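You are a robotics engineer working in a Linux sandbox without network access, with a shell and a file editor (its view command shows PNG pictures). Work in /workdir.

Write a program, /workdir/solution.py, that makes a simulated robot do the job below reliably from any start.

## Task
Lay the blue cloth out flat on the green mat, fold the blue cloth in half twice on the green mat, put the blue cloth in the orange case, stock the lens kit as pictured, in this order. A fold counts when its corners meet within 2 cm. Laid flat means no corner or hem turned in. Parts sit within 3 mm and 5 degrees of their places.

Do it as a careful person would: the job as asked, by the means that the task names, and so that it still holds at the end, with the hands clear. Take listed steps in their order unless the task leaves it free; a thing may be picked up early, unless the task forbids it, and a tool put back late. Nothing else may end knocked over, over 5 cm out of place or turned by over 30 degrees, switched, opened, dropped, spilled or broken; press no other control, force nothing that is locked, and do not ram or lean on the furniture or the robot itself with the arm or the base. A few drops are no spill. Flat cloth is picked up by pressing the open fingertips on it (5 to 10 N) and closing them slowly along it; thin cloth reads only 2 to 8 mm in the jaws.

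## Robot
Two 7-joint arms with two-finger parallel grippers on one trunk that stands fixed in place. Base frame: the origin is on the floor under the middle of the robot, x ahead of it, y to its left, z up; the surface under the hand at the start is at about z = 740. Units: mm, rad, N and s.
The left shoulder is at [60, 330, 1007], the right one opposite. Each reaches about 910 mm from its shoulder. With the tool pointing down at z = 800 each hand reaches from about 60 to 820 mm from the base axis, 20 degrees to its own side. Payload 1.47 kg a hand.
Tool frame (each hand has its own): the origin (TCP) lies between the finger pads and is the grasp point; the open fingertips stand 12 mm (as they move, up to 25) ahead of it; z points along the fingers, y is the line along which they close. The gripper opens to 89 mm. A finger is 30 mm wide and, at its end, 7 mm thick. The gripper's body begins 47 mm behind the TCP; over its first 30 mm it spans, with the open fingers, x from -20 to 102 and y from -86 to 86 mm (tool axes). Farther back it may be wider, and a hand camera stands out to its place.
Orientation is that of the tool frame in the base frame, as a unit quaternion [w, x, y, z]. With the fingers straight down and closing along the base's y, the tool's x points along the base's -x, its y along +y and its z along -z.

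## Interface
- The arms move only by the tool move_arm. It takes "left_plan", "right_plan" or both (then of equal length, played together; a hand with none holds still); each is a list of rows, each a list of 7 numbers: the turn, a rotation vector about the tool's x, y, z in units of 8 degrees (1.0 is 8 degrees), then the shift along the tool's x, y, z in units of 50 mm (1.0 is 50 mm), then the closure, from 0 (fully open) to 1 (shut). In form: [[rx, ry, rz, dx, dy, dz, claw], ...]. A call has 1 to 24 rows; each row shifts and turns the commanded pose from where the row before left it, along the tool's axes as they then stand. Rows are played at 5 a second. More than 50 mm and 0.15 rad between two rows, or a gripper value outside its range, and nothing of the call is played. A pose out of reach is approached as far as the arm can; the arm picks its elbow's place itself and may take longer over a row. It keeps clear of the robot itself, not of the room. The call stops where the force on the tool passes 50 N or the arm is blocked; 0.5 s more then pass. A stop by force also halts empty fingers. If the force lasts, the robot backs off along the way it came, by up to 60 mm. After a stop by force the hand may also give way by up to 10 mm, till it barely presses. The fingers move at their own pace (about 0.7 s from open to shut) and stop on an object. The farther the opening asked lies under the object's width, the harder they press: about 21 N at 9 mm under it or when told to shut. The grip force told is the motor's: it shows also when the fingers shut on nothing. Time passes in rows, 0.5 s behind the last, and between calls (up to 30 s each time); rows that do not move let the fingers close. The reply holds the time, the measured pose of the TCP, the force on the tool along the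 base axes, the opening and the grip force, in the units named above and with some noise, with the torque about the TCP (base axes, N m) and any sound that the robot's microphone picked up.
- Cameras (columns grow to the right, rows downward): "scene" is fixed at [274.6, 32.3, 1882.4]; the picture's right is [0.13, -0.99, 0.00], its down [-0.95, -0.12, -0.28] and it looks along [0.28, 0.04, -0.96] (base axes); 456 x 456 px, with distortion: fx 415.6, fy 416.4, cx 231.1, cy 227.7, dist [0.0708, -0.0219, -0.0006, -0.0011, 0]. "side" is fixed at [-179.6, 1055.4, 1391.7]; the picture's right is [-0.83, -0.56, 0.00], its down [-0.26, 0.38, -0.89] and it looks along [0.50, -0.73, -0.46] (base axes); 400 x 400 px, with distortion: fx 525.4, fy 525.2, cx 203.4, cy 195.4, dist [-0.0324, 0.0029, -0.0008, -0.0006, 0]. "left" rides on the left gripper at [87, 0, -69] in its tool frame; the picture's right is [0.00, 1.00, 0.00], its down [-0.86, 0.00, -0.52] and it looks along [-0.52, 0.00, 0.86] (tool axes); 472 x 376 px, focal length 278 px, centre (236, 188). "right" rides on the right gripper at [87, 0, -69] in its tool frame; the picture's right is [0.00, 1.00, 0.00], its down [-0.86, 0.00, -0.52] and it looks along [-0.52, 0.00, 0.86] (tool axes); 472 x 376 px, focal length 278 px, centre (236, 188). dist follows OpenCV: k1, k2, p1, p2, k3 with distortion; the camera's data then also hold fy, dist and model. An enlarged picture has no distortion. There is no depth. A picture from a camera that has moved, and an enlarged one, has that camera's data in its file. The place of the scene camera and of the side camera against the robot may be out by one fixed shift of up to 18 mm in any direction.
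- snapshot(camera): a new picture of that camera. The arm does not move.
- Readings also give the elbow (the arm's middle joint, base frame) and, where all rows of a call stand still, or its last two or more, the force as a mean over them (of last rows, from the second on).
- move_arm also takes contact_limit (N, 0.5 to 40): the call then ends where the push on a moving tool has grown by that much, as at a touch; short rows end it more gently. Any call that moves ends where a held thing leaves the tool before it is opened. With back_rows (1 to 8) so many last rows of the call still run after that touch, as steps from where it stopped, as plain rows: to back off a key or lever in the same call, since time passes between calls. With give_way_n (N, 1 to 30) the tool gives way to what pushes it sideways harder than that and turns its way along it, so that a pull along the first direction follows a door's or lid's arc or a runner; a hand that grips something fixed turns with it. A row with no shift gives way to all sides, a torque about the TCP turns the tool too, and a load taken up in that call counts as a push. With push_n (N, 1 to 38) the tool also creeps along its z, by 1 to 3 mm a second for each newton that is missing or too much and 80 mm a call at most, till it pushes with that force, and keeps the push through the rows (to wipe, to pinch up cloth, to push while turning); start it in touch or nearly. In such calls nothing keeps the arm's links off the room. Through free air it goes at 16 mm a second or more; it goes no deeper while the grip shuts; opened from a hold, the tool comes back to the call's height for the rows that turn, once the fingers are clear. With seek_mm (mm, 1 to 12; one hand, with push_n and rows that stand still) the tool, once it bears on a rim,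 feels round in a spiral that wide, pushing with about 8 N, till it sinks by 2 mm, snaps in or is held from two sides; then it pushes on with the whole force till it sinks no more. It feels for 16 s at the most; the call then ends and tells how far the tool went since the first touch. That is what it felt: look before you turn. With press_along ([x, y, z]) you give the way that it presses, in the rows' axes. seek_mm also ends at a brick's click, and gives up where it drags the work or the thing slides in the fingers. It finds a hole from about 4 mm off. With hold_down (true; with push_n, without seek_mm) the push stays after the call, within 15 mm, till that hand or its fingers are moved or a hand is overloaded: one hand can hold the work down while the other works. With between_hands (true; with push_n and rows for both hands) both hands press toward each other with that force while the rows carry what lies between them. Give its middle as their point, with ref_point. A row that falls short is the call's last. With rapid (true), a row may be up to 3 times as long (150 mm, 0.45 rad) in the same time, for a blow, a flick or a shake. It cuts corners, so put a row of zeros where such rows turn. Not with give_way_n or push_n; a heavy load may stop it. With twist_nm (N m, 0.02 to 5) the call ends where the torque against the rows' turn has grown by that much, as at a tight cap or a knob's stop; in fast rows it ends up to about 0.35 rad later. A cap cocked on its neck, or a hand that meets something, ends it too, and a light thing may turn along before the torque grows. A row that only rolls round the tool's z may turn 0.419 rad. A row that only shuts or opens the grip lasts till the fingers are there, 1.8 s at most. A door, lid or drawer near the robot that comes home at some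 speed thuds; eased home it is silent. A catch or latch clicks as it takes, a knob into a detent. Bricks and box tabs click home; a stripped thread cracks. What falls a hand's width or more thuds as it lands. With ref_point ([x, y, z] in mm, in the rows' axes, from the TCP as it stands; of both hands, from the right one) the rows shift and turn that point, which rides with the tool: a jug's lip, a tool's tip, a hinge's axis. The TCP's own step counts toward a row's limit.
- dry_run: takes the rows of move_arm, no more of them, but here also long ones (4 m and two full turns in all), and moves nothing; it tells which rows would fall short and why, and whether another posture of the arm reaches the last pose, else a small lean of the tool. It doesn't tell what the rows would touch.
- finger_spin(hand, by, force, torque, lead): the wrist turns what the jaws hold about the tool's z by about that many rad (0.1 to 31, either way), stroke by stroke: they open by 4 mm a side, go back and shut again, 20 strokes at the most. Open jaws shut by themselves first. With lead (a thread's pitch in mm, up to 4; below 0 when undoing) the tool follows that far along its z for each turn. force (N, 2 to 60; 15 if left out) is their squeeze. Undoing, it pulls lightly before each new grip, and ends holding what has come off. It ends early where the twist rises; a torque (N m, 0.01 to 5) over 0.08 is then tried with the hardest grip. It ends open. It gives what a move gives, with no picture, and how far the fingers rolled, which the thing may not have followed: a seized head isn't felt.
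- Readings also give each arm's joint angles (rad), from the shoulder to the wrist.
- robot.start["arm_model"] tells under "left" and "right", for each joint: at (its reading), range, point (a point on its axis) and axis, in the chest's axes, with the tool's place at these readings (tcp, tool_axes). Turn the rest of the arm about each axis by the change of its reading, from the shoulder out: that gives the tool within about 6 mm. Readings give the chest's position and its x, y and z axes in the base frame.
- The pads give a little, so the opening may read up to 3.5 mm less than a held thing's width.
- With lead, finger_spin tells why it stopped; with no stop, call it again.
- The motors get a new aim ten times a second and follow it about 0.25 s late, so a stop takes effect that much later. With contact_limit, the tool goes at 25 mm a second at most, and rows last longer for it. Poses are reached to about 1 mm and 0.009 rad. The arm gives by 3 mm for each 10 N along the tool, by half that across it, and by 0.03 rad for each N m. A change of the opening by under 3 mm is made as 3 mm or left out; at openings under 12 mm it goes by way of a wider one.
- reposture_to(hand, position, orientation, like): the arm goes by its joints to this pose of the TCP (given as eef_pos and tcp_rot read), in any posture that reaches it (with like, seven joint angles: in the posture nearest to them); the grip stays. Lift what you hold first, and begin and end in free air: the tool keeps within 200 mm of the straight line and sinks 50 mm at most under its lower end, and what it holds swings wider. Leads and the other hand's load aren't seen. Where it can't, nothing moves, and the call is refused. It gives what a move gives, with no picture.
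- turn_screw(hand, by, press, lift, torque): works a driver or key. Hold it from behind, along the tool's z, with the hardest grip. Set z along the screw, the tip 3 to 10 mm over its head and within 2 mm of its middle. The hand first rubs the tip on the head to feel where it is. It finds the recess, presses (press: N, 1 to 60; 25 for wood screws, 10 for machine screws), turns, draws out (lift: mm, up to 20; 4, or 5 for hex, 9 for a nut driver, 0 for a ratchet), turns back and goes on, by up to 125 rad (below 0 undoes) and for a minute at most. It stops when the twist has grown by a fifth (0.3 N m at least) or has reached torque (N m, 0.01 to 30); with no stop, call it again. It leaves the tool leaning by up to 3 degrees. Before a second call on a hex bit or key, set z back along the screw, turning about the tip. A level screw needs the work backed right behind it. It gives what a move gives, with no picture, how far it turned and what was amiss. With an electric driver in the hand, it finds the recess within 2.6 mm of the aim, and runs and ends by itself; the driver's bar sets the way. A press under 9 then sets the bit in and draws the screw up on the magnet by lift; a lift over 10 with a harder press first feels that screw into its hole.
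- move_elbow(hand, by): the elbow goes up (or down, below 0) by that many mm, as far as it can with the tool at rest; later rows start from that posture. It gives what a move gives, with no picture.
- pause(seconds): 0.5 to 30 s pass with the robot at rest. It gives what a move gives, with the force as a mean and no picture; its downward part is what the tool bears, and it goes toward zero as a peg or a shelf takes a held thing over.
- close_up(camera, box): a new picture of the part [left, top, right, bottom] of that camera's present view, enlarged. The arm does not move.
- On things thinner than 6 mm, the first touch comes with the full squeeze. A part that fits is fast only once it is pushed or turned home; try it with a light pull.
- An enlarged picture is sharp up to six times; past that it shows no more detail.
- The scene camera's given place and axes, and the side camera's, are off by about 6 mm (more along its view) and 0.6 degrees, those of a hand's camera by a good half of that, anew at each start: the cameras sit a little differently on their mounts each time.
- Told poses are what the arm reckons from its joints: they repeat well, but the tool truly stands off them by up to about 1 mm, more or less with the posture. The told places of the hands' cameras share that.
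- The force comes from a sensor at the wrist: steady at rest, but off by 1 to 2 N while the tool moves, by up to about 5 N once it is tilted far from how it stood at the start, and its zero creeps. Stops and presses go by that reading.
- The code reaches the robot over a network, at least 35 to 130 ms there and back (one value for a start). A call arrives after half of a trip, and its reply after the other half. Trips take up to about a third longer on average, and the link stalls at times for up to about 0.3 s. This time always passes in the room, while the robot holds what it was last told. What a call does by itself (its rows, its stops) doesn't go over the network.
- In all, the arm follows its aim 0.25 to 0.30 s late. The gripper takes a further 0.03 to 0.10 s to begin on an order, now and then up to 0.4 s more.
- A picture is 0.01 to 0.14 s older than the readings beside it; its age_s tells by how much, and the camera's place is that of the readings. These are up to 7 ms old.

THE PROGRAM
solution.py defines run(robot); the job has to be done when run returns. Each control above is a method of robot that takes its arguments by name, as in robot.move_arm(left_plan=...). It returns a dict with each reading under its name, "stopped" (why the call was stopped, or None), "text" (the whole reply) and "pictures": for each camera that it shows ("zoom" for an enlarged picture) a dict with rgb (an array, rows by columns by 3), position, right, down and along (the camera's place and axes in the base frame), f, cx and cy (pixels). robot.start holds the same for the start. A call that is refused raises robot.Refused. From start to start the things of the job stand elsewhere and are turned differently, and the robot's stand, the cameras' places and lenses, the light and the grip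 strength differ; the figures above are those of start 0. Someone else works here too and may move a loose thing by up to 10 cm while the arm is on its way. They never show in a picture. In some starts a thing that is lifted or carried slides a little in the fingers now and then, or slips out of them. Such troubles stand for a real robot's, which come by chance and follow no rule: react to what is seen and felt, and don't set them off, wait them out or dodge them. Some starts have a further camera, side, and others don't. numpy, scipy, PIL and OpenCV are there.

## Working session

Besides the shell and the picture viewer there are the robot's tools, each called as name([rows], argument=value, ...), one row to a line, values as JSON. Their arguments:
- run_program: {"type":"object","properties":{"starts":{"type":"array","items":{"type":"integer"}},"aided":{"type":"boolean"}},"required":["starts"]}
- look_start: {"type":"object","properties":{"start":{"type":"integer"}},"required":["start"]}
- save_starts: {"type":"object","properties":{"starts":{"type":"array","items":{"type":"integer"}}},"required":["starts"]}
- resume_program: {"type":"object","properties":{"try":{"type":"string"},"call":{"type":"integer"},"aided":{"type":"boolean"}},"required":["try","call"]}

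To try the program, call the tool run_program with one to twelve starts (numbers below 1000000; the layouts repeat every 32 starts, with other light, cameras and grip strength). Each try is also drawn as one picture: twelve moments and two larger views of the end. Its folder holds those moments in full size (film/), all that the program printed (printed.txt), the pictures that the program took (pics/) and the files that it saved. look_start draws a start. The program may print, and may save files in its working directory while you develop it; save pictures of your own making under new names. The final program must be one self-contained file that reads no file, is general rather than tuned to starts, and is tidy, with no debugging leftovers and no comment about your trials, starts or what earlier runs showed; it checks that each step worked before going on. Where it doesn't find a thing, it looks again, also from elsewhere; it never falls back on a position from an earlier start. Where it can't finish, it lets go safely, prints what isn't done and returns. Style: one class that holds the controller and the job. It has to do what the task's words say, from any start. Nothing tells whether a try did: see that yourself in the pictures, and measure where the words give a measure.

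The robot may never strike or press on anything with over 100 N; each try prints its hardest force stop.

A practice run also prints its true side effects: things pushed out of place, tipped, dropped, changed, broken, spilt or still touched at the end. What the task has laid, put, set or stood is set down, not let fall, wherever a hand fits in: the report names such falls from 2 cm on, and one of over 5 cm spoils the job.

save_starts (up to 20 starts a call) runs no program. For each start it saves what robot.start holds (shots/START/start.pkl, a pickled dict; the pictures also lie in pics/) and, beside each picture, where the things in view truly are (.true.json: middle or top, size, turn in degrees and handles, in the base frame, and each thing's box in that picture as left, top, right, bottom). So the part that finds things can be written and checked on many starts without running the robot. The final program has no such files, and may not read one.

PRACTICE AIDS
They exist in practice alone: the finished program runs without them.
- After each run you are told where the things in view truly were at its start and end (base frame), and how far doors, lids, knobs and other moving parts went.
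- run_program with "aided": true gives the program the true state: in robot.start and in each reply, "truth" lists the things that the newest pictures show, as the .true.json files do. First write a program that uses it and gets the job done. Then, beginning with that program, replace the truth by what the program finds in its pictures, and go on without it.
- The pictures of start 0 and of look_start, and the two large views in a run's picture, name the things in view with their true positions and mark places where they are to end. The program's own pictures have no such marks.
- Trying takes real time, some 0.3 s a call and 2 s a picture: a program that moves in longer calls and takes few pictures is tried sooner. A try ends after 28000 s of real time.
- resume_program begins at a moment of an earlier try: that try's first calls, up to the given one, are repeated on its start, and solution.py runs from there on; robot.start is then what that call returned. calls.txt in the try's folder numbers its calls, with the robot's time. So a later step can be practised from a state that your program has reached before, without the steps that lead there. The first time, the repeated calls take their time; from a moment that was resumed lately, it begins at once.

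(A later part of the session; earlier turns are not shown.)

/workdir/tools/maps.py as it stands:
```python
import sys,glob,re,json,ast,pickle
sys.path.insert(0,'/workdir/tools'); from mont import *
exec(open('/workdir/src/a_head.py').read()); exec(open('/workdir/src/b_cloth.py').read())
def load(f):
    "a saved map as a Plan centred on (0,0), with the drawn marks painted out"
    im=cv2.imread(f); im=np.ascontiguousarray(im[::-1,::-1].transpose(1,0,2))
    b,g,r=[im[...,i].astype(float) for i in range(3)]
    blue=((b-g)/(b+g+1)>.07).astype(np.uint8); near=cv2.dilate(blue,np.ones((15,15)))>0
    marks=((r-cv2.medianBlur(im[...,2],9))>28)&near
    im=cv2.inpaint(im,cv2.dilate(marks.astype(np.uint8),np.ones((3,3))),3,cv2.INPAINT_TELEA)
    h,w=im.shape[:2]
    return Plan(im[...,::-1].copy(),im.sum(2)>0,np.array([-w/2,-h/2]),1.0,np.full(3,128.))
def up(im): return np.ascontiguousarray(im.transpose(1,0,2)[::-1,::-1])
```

```bash
cd /workdir; cat src/f_look.py src/g_parts.py
```

```text
    # ------------------------------------------------------------------------------ looking

    def calibrate(self, hand):
        """Find how a hand's camera sits and how it sees colours."""
        for x, y in ((560, 200), (520, 80), (600, 280), (500, 260)):
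            self.move(**{hand: self.way_to(hand, tip_pose((x, SIDE[hand] * y), 230, 0, 45))})
            picture = self.shoot(hand)
            self.cameras[hand] = find_mount(picture), find_green(picture)
            if all(found is not None for found in self.cameras[hand]):
                return self.park(hand)
        raise Trouble(f"the {hand} camera does not show the fingers and the mat")

    def shoot(self, hand, box=None):
        """A picture from a hand's camera, or a part of it enlarged, once the arm has come to rest."""
        self.act("pause", seconds=0.5)
        if box is None:
            return self.act("snapshot", camera=hand)["pictures"][hand]
        return self.act("close_up", camera=hand, box=[int(v) for v in box])["pictures"]["zoom"]

    def picture(self, hand, box=None):
        return View(self.shoot(hand, box), *self.cameras[hand])

    def zoom(self, hand, point, height, half=(75, 60)):
        """An enlarged picture of a point that high above the table."""
        lens = self.robot.start["pictures"][hand]
        half, size = np.array(half), np.array(lens["rgb"].shape[1::-1])
        ray = (([*point, TABLE + height] - self.pose(hand)[:3]) @ self.axes(hand) - CAMERA_IN_TOOL) @ CAMERA_AXES
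        middle = np.clip(size / 2 + lens["f"] * ray[:2] / ray[2], half, size - half)
        return self.picture(hand, [*(middle - half), *(middle + half)])

    def look_down(self, hand, point, height, yaw):
        """A picture of the table round a point, from above it or from as near as the arm gets."""
        self.opening[hand] = FULL_OPENING
        if self.wound_up(hand):
            self.park(hand)
        back = unit(SHOULDER[hand][:2] - point)
        for retreat in range(0, 400, 20):
            pose = camera_pose(point + retreat * back, height, yaw, 19 + np.degrees(np.arctan2(retreat, height)))
            if reach_margin(hand, pose) > 25:
                break
        self.move(within=80, **{hand: self.way_to(hand, pose)})
        return self.picture(hand, [84, 0, 388, FINGER_ROW])

    def look_from(self, hand, eye, height, point):
        """A picture of a point of the table, with the hand's camera that high above `eye`."""
        self.opening[hand] = FULL_OPENING
        tilt = 22 + np.degrees(np.arctan2(dist(eye, point), height))
        self.move(**{hand: self.way_to(hand, camera_pose(eye, height, bearing(point - eye), tilt))})
        return self.picture(hand)

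    def overview(self, hand, y):
        """A picture of the table's whole depth round that y."""
        self.opening[hand] = FULL_OPENING
        self.move(within=80, **{hand: self.way_to(hand, camera_pose((440, y), 560, 0, 33))})
        return self.picture(hand)

    def search(self, name, find, sure, views):
        """Look over the table from one place after another, adding to the views, till `find` is sure of a thing."""
        area = (self.front + 200, (self.right_edge + self.left_edge) / 2), (260, (self.left_edge - self.right_edge) / 2 + 80)
        finds, places = [find(view, *area) for view in views], [-230, 20, -520, -110, -370]
        while not finds or max(score for _, score in finds) < sure:
            if not places:
                raise Trouble(f"the {name} is not to be seen")
            views.append(self.overview("right", places.pop(0)))
            finds.append(find(views[-1], *area))
        return max(finds, key=lambda found: found[1])[0]

    def search_case(self, views):
        self.case = self.search("case", find_case, 1.5, views)

    def search_part(self, part, views):
        try:
            self.parts[part] = self.search(part.name, partial(self.spot, part, False), 0.98, views)
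        except Trouble:
            self.parts[part] = self.search(part.name, partial(self.spot, part, True), 0.6, views).centre

    def ground(self, part, lying, points):
        """How high above the table a part rests at these points: on the mat, the cloth, the foam or in a hole."""
        level = np.where(self.case.local(points)[..., 0] > FOAM_EDGE, FOAM_TOP, ON_CLOTH) * (self.case.outside(points, *CASE_HALF) < 0)
        for other in () if lying else PARTS:
            sunk = np.linalg.norm(points - self.hole(other), axis=-1) < other.hole_radius - part.radius + 6
            level = np.where(sunk, CASE_FLOOR, level)
        return level

    def spot(self, part, lying, view, middle, half):
        """The likeliest place in a view for a standing or a lying part, and how sure that is."""
        taken = [(point, other.radius + 8) for other, point in self.parts.items() if other != part]
        taken += [(point, 25) for point in self.empty_places]

        def possible(level, points):
            fits = (self.ground(part, lying, points) == level) & (points > [self.front + 5, self.right_edge - 90 * (not lying)]).all(1)
            return np.all([fits, *(np.linalg.norm(points - point, axis=1) > room for point, room in taken)], 0)

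        levels = [0.0] + [CASE_FLOOR, ON_CLOTH, FOAM_TOP][lying:] * bool(self.case.outside(middle, *CASE_HALF) < np.max(half))
        find = find_fallen if lying else find_part
        return max((find(view, part, middle, half, level, partial(possible, level)) for level in levels), key=lambda found: found[1])

    def survey(self):
        """Find the mat, what stands on it, and the cloth."""
        views = [self.overview("left", 330)]
        self.park("left")
        views += [self.overview("right", y) for y in (-60, -400)]
        plans = [view.plan((560, 0), (320, 760), step=2) for view in views]
        plan, green = plans[0], np.any([plan.match(GREEN) > 0.5 for plan in plans], 0)
        mat = next(iter(plan.patches(green, 100000)), None)
        if mat is None:
            raise Trouble("the mat is not to be seen")
        rows, columns = mat[mat.any(1)], mat[:, mat.any(0)]
        self.front, self.right_edge = plan.world([np.median(rows.argmax(1)), np.percentile(columns.argmax(0), 25)])
        self.left_edge = plan.world([0, len(mat) - 1 - np.percentile(columns[::-1].argmax(0), 25)])[1]
        blue = np.any([plan.match(BLUE) > 0.5 for plan in plans], 0)
        taken = cv2.morphologyEx((plan.inside(self.mat(0)) & ~green & ~blue).astype(np.uint8), cv2.MORPH_OPEN, np.ones((31, 31)))
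        self.search_case(views)
        self.obstacles = np.vstack([plan.points(cv2.morphologyEx(taken, cv2.MORPH_GRADIENT, np.ones((2, 2))))[::4],
                                    border(self.case.corners(*CASE_HALF), 20)])
        for part in PARTS:
            self.search_part(part, views)
        return self.see_cloth(views[0], (600, 270), (320, 420))

    def mat(self, margin):
        """The corners of the mat's near part, moved inward by a margin."""
        x, y = (self.front + margin, self.front + 600), (self.right_edge + margin, self.left_edge - margin)
        return np.array([(x[0], y[0]), (x[1], y[0]), (x[1], y[1]), (x[0], y[1])])

    def see_cloth(self, view, middle, half):
        plan = view.plan(middle, half)
        plan.seen &= plan.inside(self.mat(0) + [[-500, 10], [0, 10], [0, 500], [-500, 500]]) | plan.inside(self.case.corners(*CASE_HALF))
        return Cloth(plan)

    # ------------------------------------------------------------------------------ planning

    def choose_work_place(self):
        """Where on the mat the flat cloth is to lie: clear of other things, and in reach of both hands."""
        options = []
        for angle in range(-40, 1, 5):
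            half = CLOTH_SIDE / 2 * np.abs(heading(angle)).sum()
            for x in self.front + half + np.array([25, 50, 75]):
                for y in np.arange(self.left_edge - half - 40, -50, -15):
                    frame = Frame(np.array([x, y]), angle)
                    room = frame.outside(self.obstacles, CLOTH_SIDE / 2, CLOTH_SIDE / 2).min() - 45
                    if room < -30:
                        break
                    lean, reach = self.lean_for("right", angle + 90, frame.at(135, -132), frame.at(-120, -132))
                    reach = min(reach, self.lean_for("left", angle + 90, frame.at(135, 132))[1], 25)
                    score = (reach - 0.1 * lean - 0.15 * abs(angle) + min(room, 0.05 * room, 3) + 0.05 * (x - half)
                             - 0.05 * abs(y - 160) - 0.15 * max(y + 290 - self.left_edge, 0))
                    options.append((score, frame))
        if not options:
            raise Trouble("there is no room for the cloth on the mat")
        return max(options, key=lambda option: option[0])[1]

    def strip_place(self, brink):
        """The middle of the hems of the once folded cloth, which lies so that one corner overhangs the brink."""
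        return Frame(brink.at(-CLOTH_SIDE / 2 * heading(self.SLANT)[1] - self.OVERHANG, 0), self.SLANT)

    def choose_brink(self):
        """The place on the table's front edge at which the cloth is folded."""
        def merit(brink):
            strip, y = self.strip_place(brink), brink.centre[1]
            room = Frame(strip.at(CLOTH_SIDE / 4, 0), strip.angle).outside(self.obstacles, CLOTH_SIDE / 4, CLOTH_SIDE / 2).min()
            return min(room, 30) - 0.1 * abs(y - 85) - 0.2 * max(self.compartment().at(-200, 0)[1] - y, 0)

        return max((Frame(np.array([self.front - 10, y]), 0) for y in np.arange(self.left_edge - 170, 20, -10)), key=merit)

    def compartment(self):
        return Frame(self.case.at(COMPARTMENT, 0), nearest(self.case.angle, -90, 90))

    def course(self, start, crab):
        """The places and heights through which the fingers tow the folded cloth into the case, if it trails that much askew."""
        floor = self.compartment()
        goal = Frame(floor.centre, np.clip(bearing(floor.centre - start.at(-TRAIL, 0)) + crab, floor.angle + 39, floor.angle + 50))
        end = Frame(goal.at(115 - self.BITE, 0), goal.angle - crab)
        course = [(place, self.TOW_HEIGHT) for place in trailing(start, Frame(end.at(-41, 0), end.angle))[1:]]
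        return course + [(Frame(end.at(-16, 0), end.angle), 50), (end, 14)]

    def out_of_the_way(self, points, cloth):
        """How far points lie outside the room that the cloth and the hands on it will take."""
        strip = self.strip_place(self.brink)
        start = Frame(strip.at(CLOTH_SIDE / 2, 0) - self.BITE * heading(strip.angle - 45), strip.angle - 45)
        towed = [Frame(place.centre - 61 * heading(place.angle + crab), place.angle + crab + 45).outside(points, 75, 75) - 30
                 for crab in (0, 2 * self.CRAB) for place, _ in self.course(start, crab)[:-2]]
        return np.min([Frame(self.work.at(-170, 165), self.work.angle).outside(points, 400, 400), *towed,
                       Frame(self.brink.at(70, 175), 0).outside(points, 200, 380), gaps(points, cloth.outline) - 130], 0)
    # ------------------------------------------------------------------------------ the parts

    def spread(self, part):
        """How far a part reaches from its middle, as it stands or lies."""
        return np.hypot(part.radius, part.height / 2 * (part in self.fallen))

    def others(self, part):
        """The rims of the parts other than this one."""
        return np.concatenate([circle(point, 0, self.spread(other), 12)[:, :2] for other, point in self.parts.items() if other != part])

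    def grip_yaw(self, part, point, tilt):
        """The yaw that leaves the fingers most room round a part."""
        rims = np.vstack([self.others(part), border(self.case.corners(*CASE_HALF), 20)])
        outward = azimuth("right", point)

        def merit(yaw):
            room = Frame(point, yaw).outside(rims, 17 + tilt / 2, part.radius + 26).min()
            reach = reach_margin("right", grip_pose(point, CARRY + part.grip_height, yaw, tilt))
            return min(room, 15) + min(reach, 20) - 0.03 * abs(yaw - outward - (0, 70, -70)[self.mishaps[part] % 3])

        return max(outward + np.arange(-90, 91, 10), key=merit)

    def hover(self, part, point, yaw, tilt):
        """Bring the right hand to the height at which it carries a part, above a point."""
        pose = within_reach("right", grip_pose(point, CARRY + part.grip_height, yaw, tilt))
        self.move(right=[self.raised("right", tip_of(pose)[2] - TABLE), pose])

    def locate(self, part, tilt):
        """Hover over a part, and find its exact place and whether it has fallen over; tell the yaw to take it with."""
        self.empty_places = []
        for _ in range(8):
            aim = self.parts[part]
            yaw = self.grip_yaw(part, aim, tilt)
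            self.opening["right"] = FULL_OPENING
            self.hover(part, aim, yaw, tilt)
            view = self.picture("right")
            point, standing = self.spot(part, False, view, aim, 120)
            level, exact = self.ground(part, False, point), None
            if standing > 0.6 and dist(point, aim) < 45:
                exact = fit_part(self.zoom("right", point, level + part.height), part, point, level)
            place, lying = self.spot(part, True, view, aim, 120) if standing < (1.38 if exact is None else 1.22) else (None, 0)
            self.note(part.name, standing, exact is None, lying, place, point)
            self.fallen.pop(part, None)
            if lying > (0.78, 0.78, 0.6)[self.mishaps[part] % 3] + 0.12 * (exact is not None or standing > 1.25):
                self.parts[part], self.fallen[part] = place.centre, nearest(place.angle, azimuth("right", aim), 180)
            elif standing > (0.6 if dist(point, aim) < 15 else 0.95):
                self.parts[part] = point if exact is None else exact
            else:
                self.empty_places.append(aim)
                self.search_part(part, [])
                continue
            if dist(self.parts[part], aim) < 15:
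                return self.fallen.get(part, yaw)
        raise Trouble(f"the {part.name} is not where it seemed to be")

    def holds(self, part, hand="right"):
        return self.opening[hand] == 0 and -9 < self.width(hand) - 2 * part.radius < 3

    def check_part(self, part, hand="right"):
        if not self.holds(part, hand):
            raise Trouble(f"the {part.name} is not in the fingers")

    def hold_height(self, part, tilt):
        """How high above its support the middle of the pads takes a part."""
        return max(part.radius + 3, 4 + np.abs(heading(tilt)) @ [12, 15]) if part in self.fallen else part.grip_height

    def grasp(self, hand, part, point, yaw, tilt):
        """Lower a hovering hand round a part and shut it."""
        lying = part in self.fallen
        level = self.ground(part, lying, point)
        self.opening[hand] = 2 * part.radius + 22
        self.move(step=20, **{hand: grip_pose(point, level + (70 if lying else part.height + 25), yaw, tilt)})
        pose = grip_pose(point, level + self.hold_height(part, tilt), yaw, tilt)
        if self.feel(hand, pose, 4):
            if not lying or self.pose(hand)[2] > pose[2] + 1.5 * part.radius:
                raise Trouble(f"the fingers met something at the {part.name}")
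            self.move(**{hand: lifted(self.pose(hand), 3)})
        self.set_jaws(**{hand: 0})
        self.check_part(part, hand)

    def pick(self, part, tilt):
        """Take a part with the right hand and lift it; tell the yaw and the tilt with which it is held."""
        yaw, tilt = self.locate(part, tilt), tilt * (part not in self.fallen)
        self.grasp("right", part, self.parts[part], yaw, tilt)
        self.move(step=25, right=lifted(self.pose("right"), CARRY))
        return yaw, tilt

    def bring(self, part, point, yaw, tilt):
        self.move(step=30, right=grip_pose(point, CARRY + part.grip_height, yaw, tilt))
        self.check_part(part)

    def release(self, part, hand="right"):
        """Open the fingers a little and lift them off a part."""
        self.set_jaws(**{hand: max(2 * part.radius + 14, self.opening[hand])})
        pose = self.pose(hand)
        self.move(step=20, **{hand: lifted(pose, max(TABLE + CARRY + part.grip_height - tip_of(pose)[2] - 12, 0))})

    def set_down(self, part, point, yaw, tilt):
        """Set the held part down on the mat."""
        height = self.hold_height(part, tilt)
        self.bring(part, point, yaw, tilt)
        self.move(step=20, right=grip_pose(point, height + 30, yaw, tilt))
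        self.feel("right", grip_pose(point, height - 12, yaw, tilt), 3)
        self.parts[part] = point
        self.release(part)

    def recover(self, part, spot):
        """After a mishap, set a part that is still held down at that spot; else it is to be sought under the hand."""
        self.release(part, "left")
        self.park("left")
        if self.holds(part):
            self.move(step=15, right=lifted(self.pose("right"), max(TABLE + CARRY + part.grip_height - self.pose("right")[2], 0)))
            return self.set_down(part, spot, *self.pose("right")[3:5])
        if self.opening["right"] == 0:
            self.parts[part] = tip_of(self.pose("right"))[:2]
        self.release(part)

    def free_spot(self, part, cloth):
        """A place on the mat where a part is in nothing's way."""
        spots = grid(self.mat(0).mean(0) - [150, 0], (120, (self.left_edge - self.right_edge) / 2 - 30), (10, 10))
        spots = spots[[reach_margin("right", grip_pose(spot, CARRY + part.grip_height, 0, 0)) > 20 for spot in spots]]
        rooms = [self.out_of_the_way(spots, cloth), gaps(spots, self.others(part)) - 40, gaps(spots, self.obstacles) - 45,
                 self.case.outside(spots, *CASE_HALF) - 45, spots[:, 0] - self.front - 25, spots[:, 1] - self.right_edge - 25]
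        return spots[np.argmax(np.min(rooms, 0))]

    def make_room(self, cloth):
        """Set aside the parts that are in the cloth's way, and a neighbour that keeps the fingers from one of them."""
        def set_aside(part):
            tilt = self.lean_for("right", azimuth("right", self.parts[part]), self.parts[part], height=CARRY + part.grip_height)[0]
            tilt, spot = self.pick(part, tilt)[1], self.free_spot(part, cloth)
            self.set_down(part, spot, self.grip_yaw(part, spot, tilt), tilt)

        def tidy(part):
            self.recover(part, self.free_spot(part, cloth))
            neighbour = min((other for other in PARTS if other != part), key=lambda other: dist(self.parts[other], self.parts[part]))
            if self.mishaps[part] % 2 == 0 and dist(self.parts[neighbour], self.parts[part]) < 75 and neighbour not in queue[:1]:
                queue.insert(0, neighbour)

        parts = sorted(PARTS, key=lambda part: self.out_of_the_way(self.parts[part], cloth))
        queue = [part for part in parts if self.out_of_the_way(self.parts[part], cloth) < 0]
        self.persist("Making room", queue, set_aside, tidy)
        self.park("right")

    def clearing(self, part):
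        """A free place that both hands reach once the cloth is off the mat."""
        x, y = max(self.front + 60, 505), np.clip(self.case.corners(*CASE_HALF)[:, 1].max() + 110, 120, 190)
        return max((np.array([x, y - aside]) for aside in (0, 70, 140, 210)),
                   key=lambda spot: min(gaps(spot, self.others(part)), self.case.outside(spot, *CASE_HALF), 55))

    def lid_lies_ahead(self, part, place):
        """Whether a lying part of one colour has its lid at the far end. The lid's seam shows only from the foot's side."""
        seams = []
        for way, tilt in ((FAR, 35), (NEAR, 0)):
            self.move(left=camera_pose(place.at(-70 * way, 0), 200, place.angle, tilt))
            seams.append(seam_strength(self.zoom("left", place.centre, part.radius), part, place, way))
        self.note(part.name, seams)
        return seams[0] > seams[1]

    def stand_up(self, part):
        """Lay the fallen part that the right hand holds in the clearing, and turn it onto its foot with the left hand."""
        spot = self.clearing(part)
        self.set_down(part, spot, 0, 0)
        self.park("right")
        self.opening["left"] = FULL_OPENING
        self.move(left=self.way_to("left", camera_pose(spot, 200, 0, 15)))
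        view = self.picture("left")
        place, score = find_fallen(view, part, spot, 100)
        if score < 0.7:
            raise Trouble(f"the {part.name} does not lie where it was laid")
        place = Frame(place.centre, nearest(place.angle, 0, 180))
        ahead = self.lid_lies_ahead(part, place) if part.top == TEAL else top_lies_ahead(view, part, place)
        way, tilt = (FAR, -20) if ahead else (NEAR, 60)
        self.note(part.name, place, score, way)
        hold = min(part.grip_height - 3, part.height / 2 + 12)
        point = place.at(way * (hold - part.height / 2), 0)
        self.grasp("left", part, point, place.angle, tilt)
        self.move(step=15, left=[grip_pose(point, hold + 25, place.angle, tilt + turn) for turn in (0, 90 * way)])
        self.feel("left", grip_pose(point, hold - 12, place.angle, tilt + 90 * way), 3)
        self.check_part(part, "left")
        self.parts[part] = point + way * (self.hold_height(part, tilt) - part.radius) * place.ahead
        del self.fallen[part]
        self.release(part, "left")
        self.park("left")

    def hole(self, part):
        return self.case.at(HOLE_ROW, part.hole)

    def sight_hole(self, part, yaw, tilt):
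        """Bring the held part over its hole and find the hole's exact place; tell the yaw to set it in with."""
        for _ in range(4):
            yaw, hole = nearest(self.case.angle + 90, yaw, 180), self.hole(part)
            self.bring(part, hole, yaw, tilt)
            exact = fit_hole(self.zoom("right", hole, FOAM_TOP), part, hole)
            if exact is not None:
                self.case = Frame(self.case.centre + exact - hole, self.case.angle)
                return yaw
            self.move(step=30, right=self.raised("right", 280))
            case, score = find_case(self.picture("right"), self.case.centre, 130)
            if score > 1.2:
                self.case = case
        raise Trouble(f"the hole for the {part.name} is not to be seen")

    def sink(self, part, yaw, tilt):
        """Lower the held part into its hole, tapping round that place where it meets the foam.

        A part that has slid in the fingers lands early in the hole too: a tap beside the hole tells which it was.
        """
        rings = [radius * heading(angle) for radius, step in ((0, 360), (1.3, 60), (2.5, 30)) for angle in range(0, 360, step)]
        foam, clear = 0.0, FOAM_TOP + 26
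        for offset in [rings[0], 8 * self.case.ahead, *rings]:
            floor = grip_pose(self.hole(part) + offset, CASE_FLOOR + part.grip_height, yaw, tilt)
            self.move(step=15, right=[lifted(self.pose("right"), floor[2] + clear - self.pose("right")[2]), lifted(floor, clear)])
            self.feel("right", lifted(floor, -4), 2.5, step=4)
            self.check_part(part)
            level = self.pose("right")[2] - floor[2]
            if level < max(foam - 14, 5):
                return
            foam, clear = max(foam, level), max(foam, level) + (5 if foam else 26)
        raise Trouble(f"the {part.name} does not go into its hole")

    def seat(self, part):
        """Take a part and set it into its hole in the foam; one that has fallen over is stood up first."""
        hole, height = self.hole(part), CARRY + part.grip_height
        for _ in range(3):
            yaw = nearest(self.case.angle + 90, azimuth("right", hole), 180)
            tilt = max(self.lean_for("right", azimuth("right", self.parts[part]), self.parts[part], height=height)[0],
                       self.lean_for("right", yaw, hole, height=height)[0])
            self.pick(part, tilt)
            if part not in self.fallen:
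                break
            self.stand_up(part)
        else:
            raise Trouble(f"the {part.name} does not stay upright")
        self.sink(part, self.sight_hole(part, yaw, tilt), tilt)
        self.parts[part] = self.hole(part)
        self.release(part)
        if not self.is_seated(part, self.zoom("right", self.hole(part), CASE_FLOOR + part.height)):
            raise Trouble(f"the {part.name} does not sit in its hole")

    def is_seated(self, part, view):
        point, score = find_part(view, part, self.hole(part), 20, CASE_FLOOR)
        return score > 0.5 and dist(point, self.hole(part)) < 4.5

    def stock(self, parts=PARTS):
        self.park("left")
        self.persist("Stocking the kit", list(parts), self.seat, lambda part: self.recover(part, self.clearing(part)))

    def persist(self, step, parts, attempt, tidy):
        """Do a step for each of these parts. After a try that does not work, tidy up and come back to that part."""
        for _ in range(len(parts) + 10):
            if not parts:
                return
            part = parts.pop(0)
            try:
                attempt(part)
            except Trouble as trouble:
                self.tell(f"{step}: {trouble}.")
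                parts.insert(0 if self.mishaps[part] % 2 == 0 else len(parts), part)
                self.mishaps[part] += 1
                try:
                    tidy(part)
                except Trouble:
                    self.withdraw()
        if parts:
            raise Trouble(f"{step} did not work for the {' and the '.join(part.name for part in parts)}")
```

```bash
cd /workdir; ls -t view | head -8; ls -t tools | head -20; ls runs | tail -40 | tr '\n' ' '; nproc
```

```text
a.png
sc2.png
sc1.png
sc0.png
t_f2.py
exp_lift.py
t_tg.py
t_unroll.py
t_close.py
undefined.py
clean.py
exp_nudge.py
t_z3.py
t_tang.py
t_ear.py
t_z2.py
t_z.py
exp_full.py
dev.py
t_g3.py
t_g2.py
t_f.py
t_g.py
t_f1.py
097_start20 097_start28 098_start28 099_start43 099_start44 099_start45 099_start46 099_start47 099_start50 100_start50 101_start50 102_start71 102_start72 102_start74 102_start92 103_start68 103_start69 103_start70 103_start80 103_start87 103_start88 103_start89 103_start90 103_start91 103_start93 103_start94 103_start96 104_start100 104_start101 104_start102 104_start103 104_start104 104_start105 104_start106 104_start107 104_start108 104_start109 104_start110 104_start111 105_start111 2
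```

View /workdir/view/a.png

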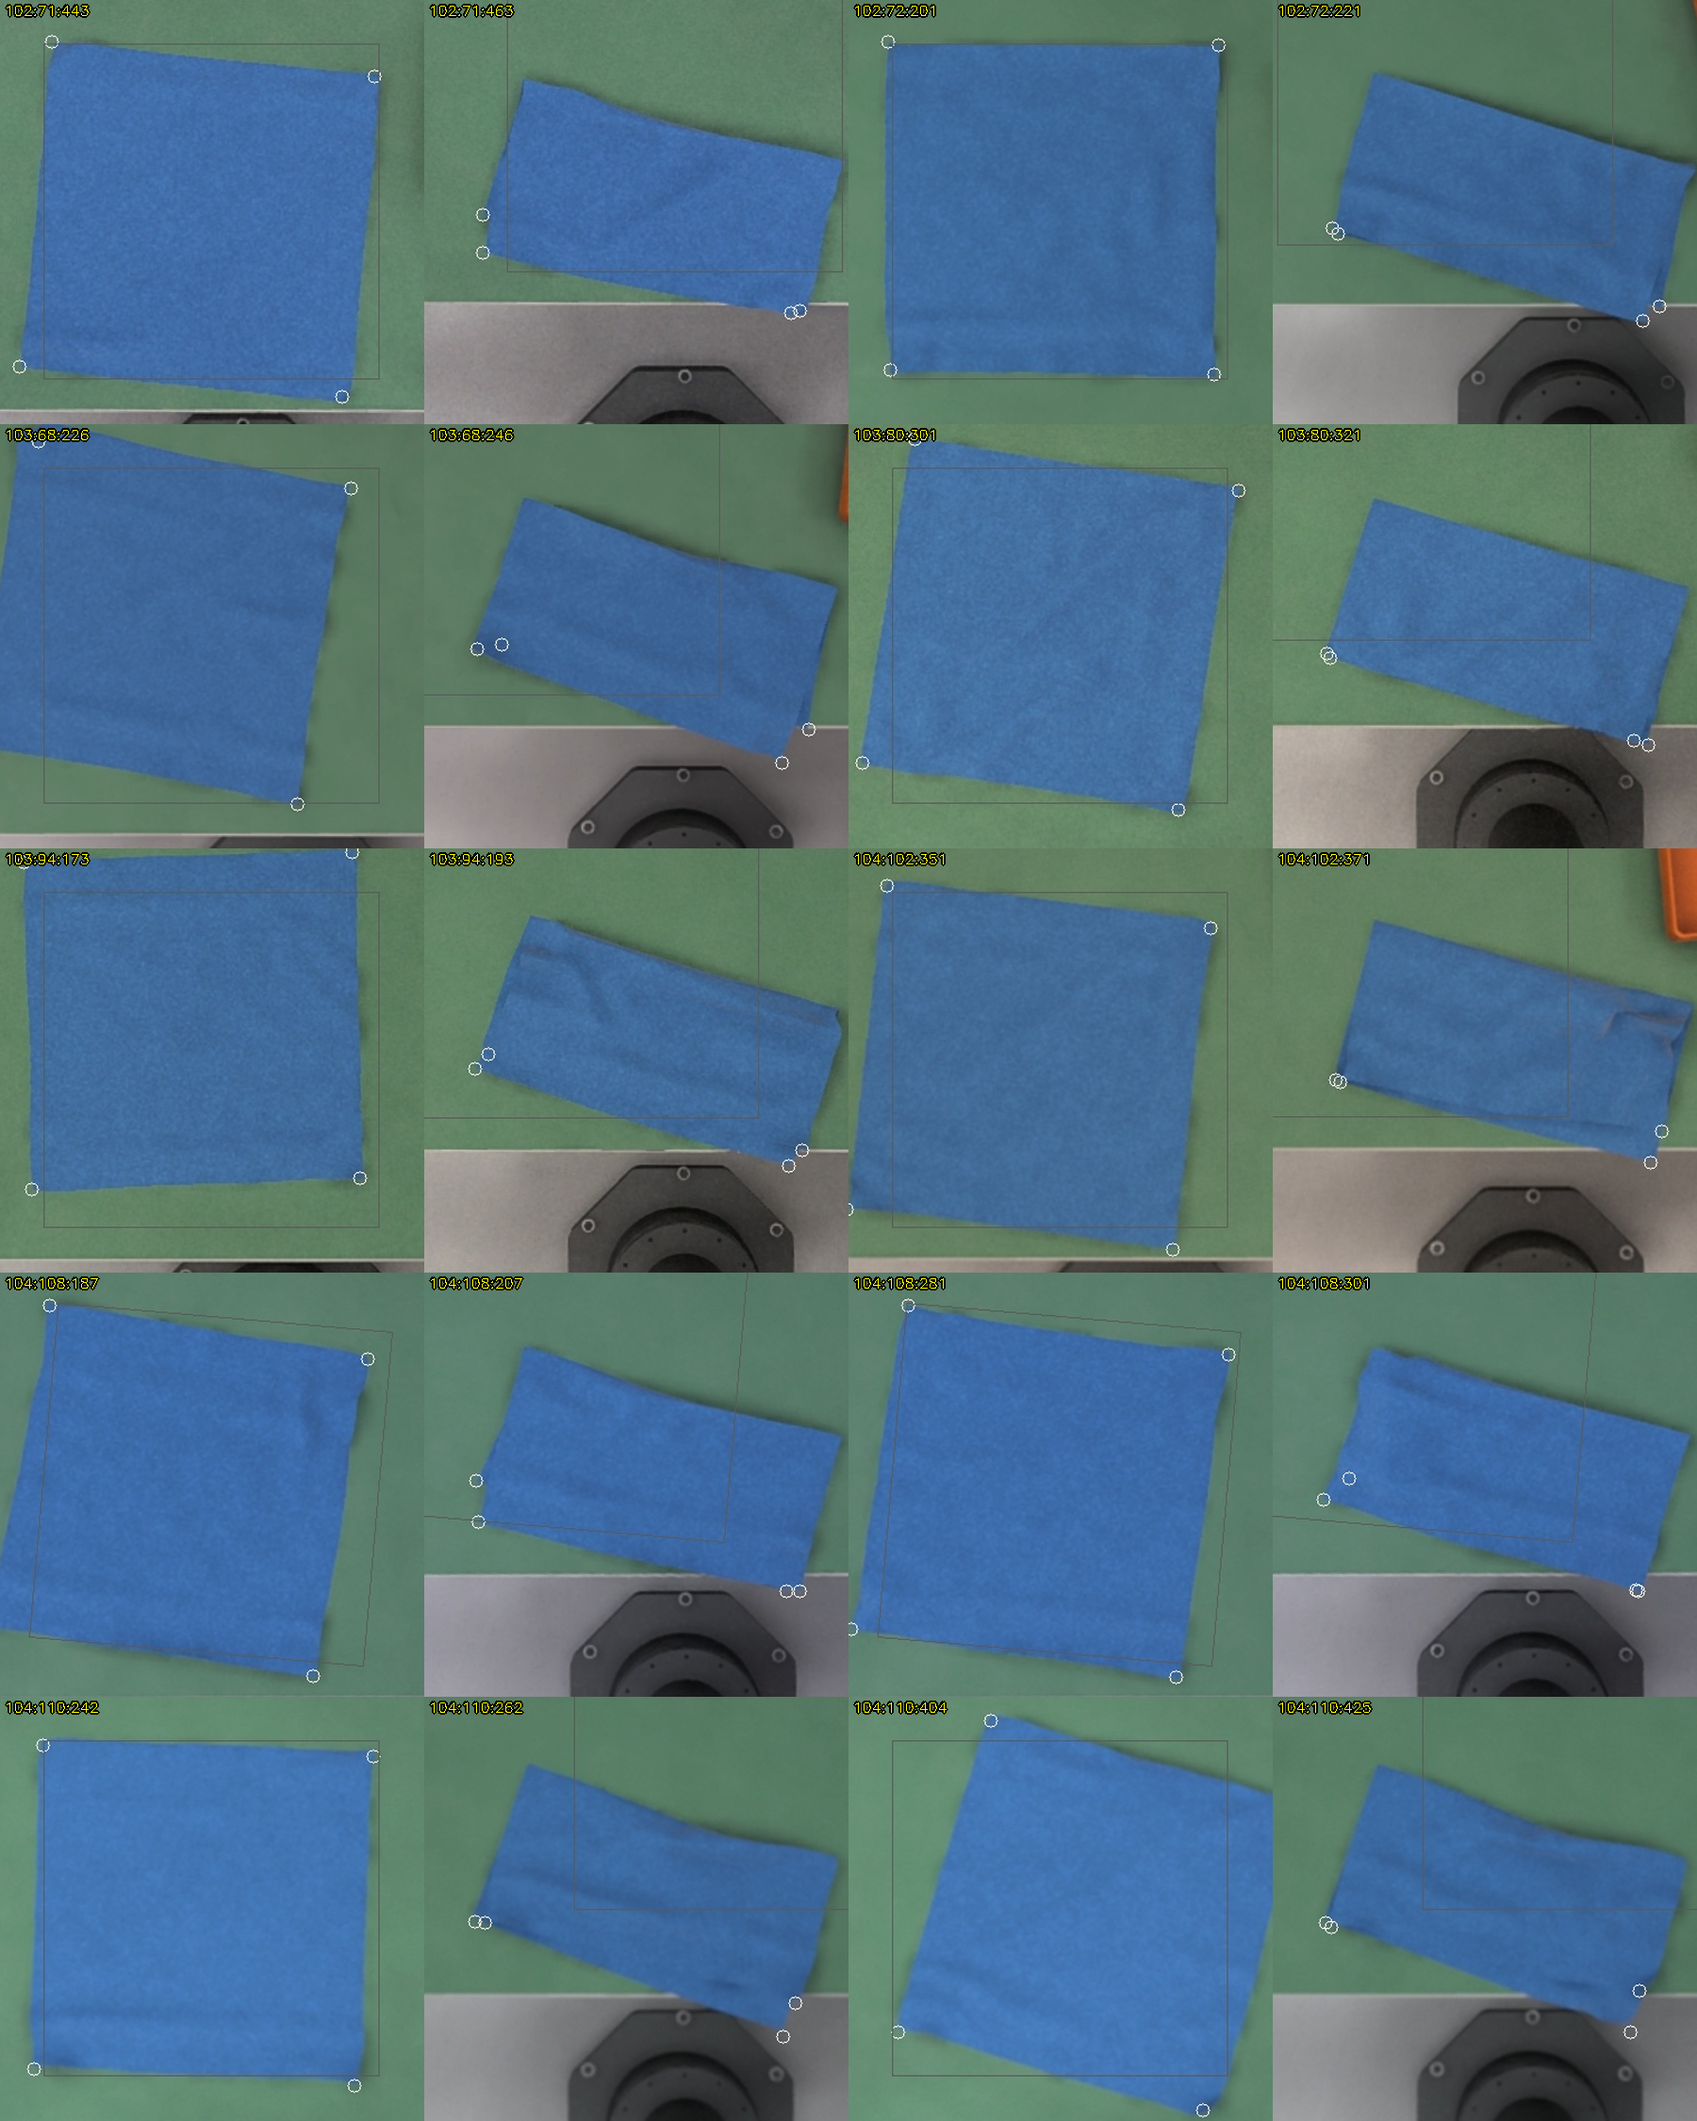

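```bash
cd /workdir; cat tools/t_f2.py; cat tools/dev.py | head -150
```

```text
exec(open('/workdir/tools/maps.py').read())
ims=[];L=[]
for d in sorted(glob.glob('runs/10[234]_start*')):
    lines=open(d+'/log.txt').read().split('\n'); s=d[5:].replace('_start',':')
    for i,l in enumerate(lines):
        if l=='## fold_once':
            a=[x for x in lines[:i] if ' close_up ' in x][-1]; b=[x for x in lines[i:] if ' close_up ' in x]
            if not b: continue
            b=b[0]; A,B=(np.array(ast.literal_eval(re.search(r'(\[\[.*\]\])',x)[1]),float) for x in (a,b))
            order=sorted(range(4),key=lambda k:(A[k,1]>A[:,1].mean(),A[k,0])); A,B=A[order],B[order]
            u=np.array([np.cos(np.radians(-16)),np.sin(np.radians(-16))]); gr,gl=np.linalg.norm(B[0]-B[1]),np.linalg.norm(B[2]-B[3])
            sides=[int(np.linalg.norm(A[p,:2]-A[q,:2])) for p,q in((0,1),(2,3),(0,2),(1,3))]
            w=[re.findall(r' w([\d.]+)',x) for x in lines[i:i+14] if 'move<pinch' in x]
            print(s,a.split()[0],'z RN,RF,LN,LF',(A[:,2]-740).astype(int),'sides',sides,'-> R %2d L %2d'%(gr,gl),'along',[int((B[1]-B[0])[:2]@u),int((B[3]-B[2])[:2]@u)],'z',(B[:,2]-740).astype(int),w[:1],'***' if max(gr,gl)>20 else '')
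            if max(gr,gl)>20:
                for x in (a,b):
                    n=int(x.split()[0]); f=glob.glob(d+'/v*_%d_*.jpg'%n)[0]
                    ims.append((lambda im:im[im.shape[0]//2-190:im.shape[0]//2+190,im.shape[0]//2-190:im.shape[0]//2+190])(cv2.imread(f))); L.append('%s:%d'%(s,n))
cv2.imwrite('view/a.png',montage(ims[:20],4,L,(450,450)))


# ---- development harness
import time as _time
np.set_printoptions(precision=1,suppress=True,linewidth=220)
def _rect(c,size,yaw): return Frame(np.array(c[:2],float),yaw).corners(size[0]/2,size[1]/2)
class Dev(Job):
    def __init__(s,robot):
        super().__init__(robot); s.f=open('log.txt','w'); s.T={}; s.n=0; s.shots=0; s.t0=_time.time(); s.upd(robot.start)
        if 'left_eef_pos' not in s.state: s.act('pause',seconds=.5)
        for h in HANDS:
            if s.width(h)<12: s.opening[h]=0
            elif s.width(h)<85: s.opening[h]=s.width(h)
    def upd(s,r):
        for x in r.get('truth',[]) or []: s.T[x['name']]=x
    def log(s,*a): print(*a,file=s.f,flush=True)
    def act(s,control,**k):
        r=super().act(control,**k); s.n+=1; s.upd(r)
        import sys; fr=sys._getframe(1); names=[]
        while fr and len(names)<9:
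            if fr.f_code.co_name not in('<lambda>','play','travel','act','run','<module>','<listcomp>','<dictcomp>') and 'self' in fr.f_locals and isinstance(fr.f_locals['self'],Job): names.append(fr.f_code.co_name)
            fr=fr.f_back
        if control=='pause': pass
        elif 'left_eef_pos' in r:
            hs=[h for h in HANDS if h+'_plan' in k or k.get('hand')==h]
            s.log(s.n,'t%.0f'%r['time'],'<'.join(names[:3]),*['%s%s F%s w%.1f q%s'%(h[0].upper(),np.round(np.r_[tip_of(s.pose(h))-[0,0,740],s.pose(h)[3:]]).astype(int).tolist(),np.round(r[h+'_contact_force']).astype(int).tolist(),r[h+'_width'],np.round(r[h+'_joint angles'],1)[[0,1,2,4,6]].tolist()) for h in hs],(r['stopped'] or '')[:100],*__import__('re').findall(r'[^\n.]*short[^\n]{0,140}',r['text'])[:1])
        else:
            c=[x for x in r.get('truth',[]) or [] if x['name']=='blue cloth']
            s.log(s.n,control,*([np.array(c[0]['own_corners']).astype(int).tolist(),c[0]['lies_open'],c[0]['top_z']] if c else []))
        return r
    def sink(s,part,yaw,tilt):
        t=s.T[part.name]; g=s.pose('right')[:3]+13*s.axes('right')[:,2]; c=s.T['lens kit case']; F=Frame(g[:2],yaw)
        s.log('## inhand',part.name,F.local(t['centre']),'z %.1f'%(t['foot_top_z'][0]+part.grip_height-g[2]),'tilt',t['tilt'],'hole err',F.local(s.hole(part))-F.local(Frame(np.array(c['centre'][:2]),c['yaw']).at(HOLE_ROW,part.hole)))
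        n=s.n
        try: super().sink(part,yaw,tilt)
        finally: s.taps.append((s.n-n)//2); s.log('## taps',(s.n-n)//2)
    taps=[]
    story=[]
    def tell(s,t): s.log('## TELL',t); s.story.append('!')
    def note(s,*a):
        if isinstance(a[0],str) and a[0] in [p.name for p in PARTS]: t=s.T.get(a[0]); a=a+(('TRUE',t['centre'],t['tilt'],t['yaw']) if t else ())
        elif isinstance(a[0],str): s.story.append('%s%d'%(a[0][0],a[1])+''.join('/%.0f'%x for x in a[2:]))
        s.log('## note',*[round(x,2) if isinstance(x,float) else x for x in a])
    def look_at_cloth(s):
        if s.state['time']>getattr(s,'limit',1e9) or (_time.time()-s.t0>getattr(s,'wall',1e9) and 's' not in s.story): raise TimeoutError
        cl=super().look_at_cloth(); t=s.T.get('blue cloth')
        if t:
            g=tgaps(s); b=cl.box(); s.last=(t['lies_open'],g)
            s.log('## LOOK open %.2f gaps'%t['lies_open'],g,'sides',sides(cl),'gap %.0f'%gaps(border(b,30),cl.outline).max(),'area %.2f'%(cl.area/9e4),'top',t['top_z']-740)
            s.story.append('%d'%(t['lies_open']*100) if g[1]>45 else '[%d]'%g[1] if g[-1]>70 else '[[%d]]'%g[-1])
            if g[1]<45:
                F=cl.frame(s.SLANT); C=np.array(t['own_corners']); s.log('## corners',np.round(np.c_[F.local(C),C[:,2]-740]).astype(int).tolist(),F,'case',s.compartment().local(F.centre))
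            if g[1]<45: s.keep('fold',cl=cl.outline,truth=dict(t),pics=s.zoomed(cl) if g[-1]<70 else None)
        else:
            b=cl.box(); G=gaps(border(b,30),cl.outline).max(); S=sorted(sides(cl)); s.log('## LOOK sides',S,'gap %.0f'%G,'area %.2f'%(cl.area/9e4))
            s.story.append('[%dx%d,%d]'%(*S,G) if 135<S[0]<170 and G<35 else '%d'%(cl.area/900))
        return cl
    def rel(s,F):
        r=rel(s,F); s.story.append(r)
        if getattr(s,'pics',0): side(s)
        return r
    def zoomed(s,cl):
        if not getattr(s,'zooms',0): return None
        out=[]; c=np.array(s.T['blue cloth']['own_corners']).mean(0); mid=cl.box().mean(0); hand='left' if mid[1]>max(s.case.centre[1]+110,-150) else 'right'
        def grab(box): p=s.shoot(hand,box); out.append(dict({k:p[k] for k in ('rgb','position','right','down','along','f','cx','cy')},cam=s.cameras[hand]))
        def box(point,h,half):
            lens=s.robot.start['pictures'][hand]; half=np.array(half); size=np.array(lens['rgb'].shape[1::-1])
            ray=(([*point,TABLE+h]-s.pose(hand)[:3])@s.axes(hand)-CAMERA_IN_TOOL)@CAMERA_AXES; m=np.clip(size/2+lens['f']*ray[:2]/ray[2],half,size-half); return [*(m-half),*(m+half)]
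        try:
            o=unit(c[:2]-mid); s.opening[hand]=89; yaw=nearest(bearing(-o),azimuth(hand,c))
            s.travel({hand:s.way_to(hand,camera_pose(mid+30*o,260,yaw,24))},45); grab(box(mid,6,(130,104))); grab(box(c[:2]-15*o,6,(50,40)))
            s.travel({hand:s.way_to(hand,camera_pose(c[:2]+60*o,190,yaw,35))},45); grab(box(c[:2]-15*o,6,(60,48)))
        except Exception as e: s.log('## zoom',repr(e))
        return out
    kept=[]
    def keep(s,name,**k):
        import pickle; s.kept.append((name,s.n,k)); pickle.dump(s.kept,open('kept.pkl','wb'))
    def save(s,name,im): s.shots+=1; cv2.imwrite('v%02d_%d_%s.jpg'%(s.shots,s.n,name),im)
    def show(s,cl,name):
        im=cl.plan.rgb[:,:,::-1].copy(); im=np.clip(im*(150/max(np.percentile(im,90),1)),0,255).astype(np.uint8)
        P=lambda p:tuple(int(round(v)) for v in cl.plan.pixels(p))
        if 'blue cloth' in s.T:
            for t in s.T['blue cloth']['own_corners']: cv2.circle(im,P(t),6,(255,255,255),1)
        if s.work: cv2.polylines(im,[np.array([P(p) for p in s.work.corners(150,150)])],True,(90,90,90),1)
        H,W=im.shape[:2]; im=np.ascontiguousarray(im.transpose(1,0,2)[::-1,::-1])
        if 'blue cloth' in s.T: cv2.putText(im,'%.2f'%s.T['blue cloth']['lies_open'],(5,W-10),cv2.FONT_HERSHEY_SIMPLEX,1,(255,255,255),2)
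        s.save(name,im)
    def true_layout(s):
        T=s.T; m=T['green mat']; M=_rect(m['top'],m['size'],m['yaw']); c=T['lens kit case']; s.case=Frame(np.array(c['centre'][:2]),c['yaw'])
        s.front,s.right_edge,s.left_edge=M[:,0].min(),M[:,1].min(),M[:,1].max()
        l=T.get('leaflet',{'centre':[m['top'][0]+205,m['top'][1]-200],'size':[420,193],'yaw':-90})
        s.obstacles=np.vstack([border(_rect(l['centre'],l['size'],l['yaw']),30),border(s.case.corners(*CASE_HALF),20)])
        s.parts={p:np.array(T[p.name]['centre'][:2]) for p in PARTS if p.name in T}
        s.work=s.choose_work_place(); s.brink=s.choose_brink(); s.log('work',s.work,s.brink)
_dev=[]
_init=Cloth.__init__
def _traced(self,*a,**k):
    _init(self,*a,**k)
    if _dev:
        import sys; _dev[0].show(self,sys._getframe(2).f_code.co_name[:12])
Cloth.__init__=_traced
def dev(robot):
    j=Dev(robot); _dev.append(j); return j
def resumed(robot):
    j=dev(robot); j.cameras={h:(np.zeros(6),np.array([92.,120,95])) for h in HANDS}; j.act('snapshot',camera='scene'); j.true_layout()
    for h in HANDS: robot.start.setdefault('pictures',{}).setdefault(h,j.act('snapshot',camera=h)['pictures'][h])
    return j

def _story(name,letter):
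    old=getattr(Job,name)
    def new(s,*a,**k):
        if hasattr(s,'story'): s.story.append(letter); s.log('## '+name)
        return old(s,*a,**k)
    setattr(Job,name,new)
for _n,_l in dict(draw_out='D',lay_away='A',lay_toward='T',drag='g',stretch='x',widen='W',fold_once='F',fold_again='G',put_in_case='C',take_easy_posture='e',set_down='m',seat='s',stand_up='U').items(): _story(_n,_l)
def guarded(j,f):
    try: f()
    except Exception as e:
        import traceback; j.log(traceback.format_exc()); j.story.append(repr(e))
    print(' '.join(j.story),'%.0fs'%(_time.time()-j.t0))
def verdict(j):
    j.park(*HANDS); j.act('snapshot',camera='scene'); c=j.T['lens kit case']; C=Frame(np.array(c['centre'][:2]),c['yaw'])
    R=[(np.round(C.local(j.T[p.name]['centre'])-[HOLE_ROW,p.hole]).astype(int).tolist(),int(j.T[p.name]['foot_top_z'][0]-740),j.T[p.name]['tilt']) for p in PARTS if p.name in j.T]; j.log('## parts',R)
    j.story.append('ok%d/%d gap%d t%d'%(sum(np.hypot(*a)<3.1 and z<7 and t<5 for a,z,t in R),len(R),tgaps(j)[-1],j.state['time']))

_hang=Job.hang
def _hang2(s,st):
    r=_hang(s,st)
    if getattr(s,'peek',0): s.act('snapshot',camera='scene')
    return r
Job.hang=_hang2
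```

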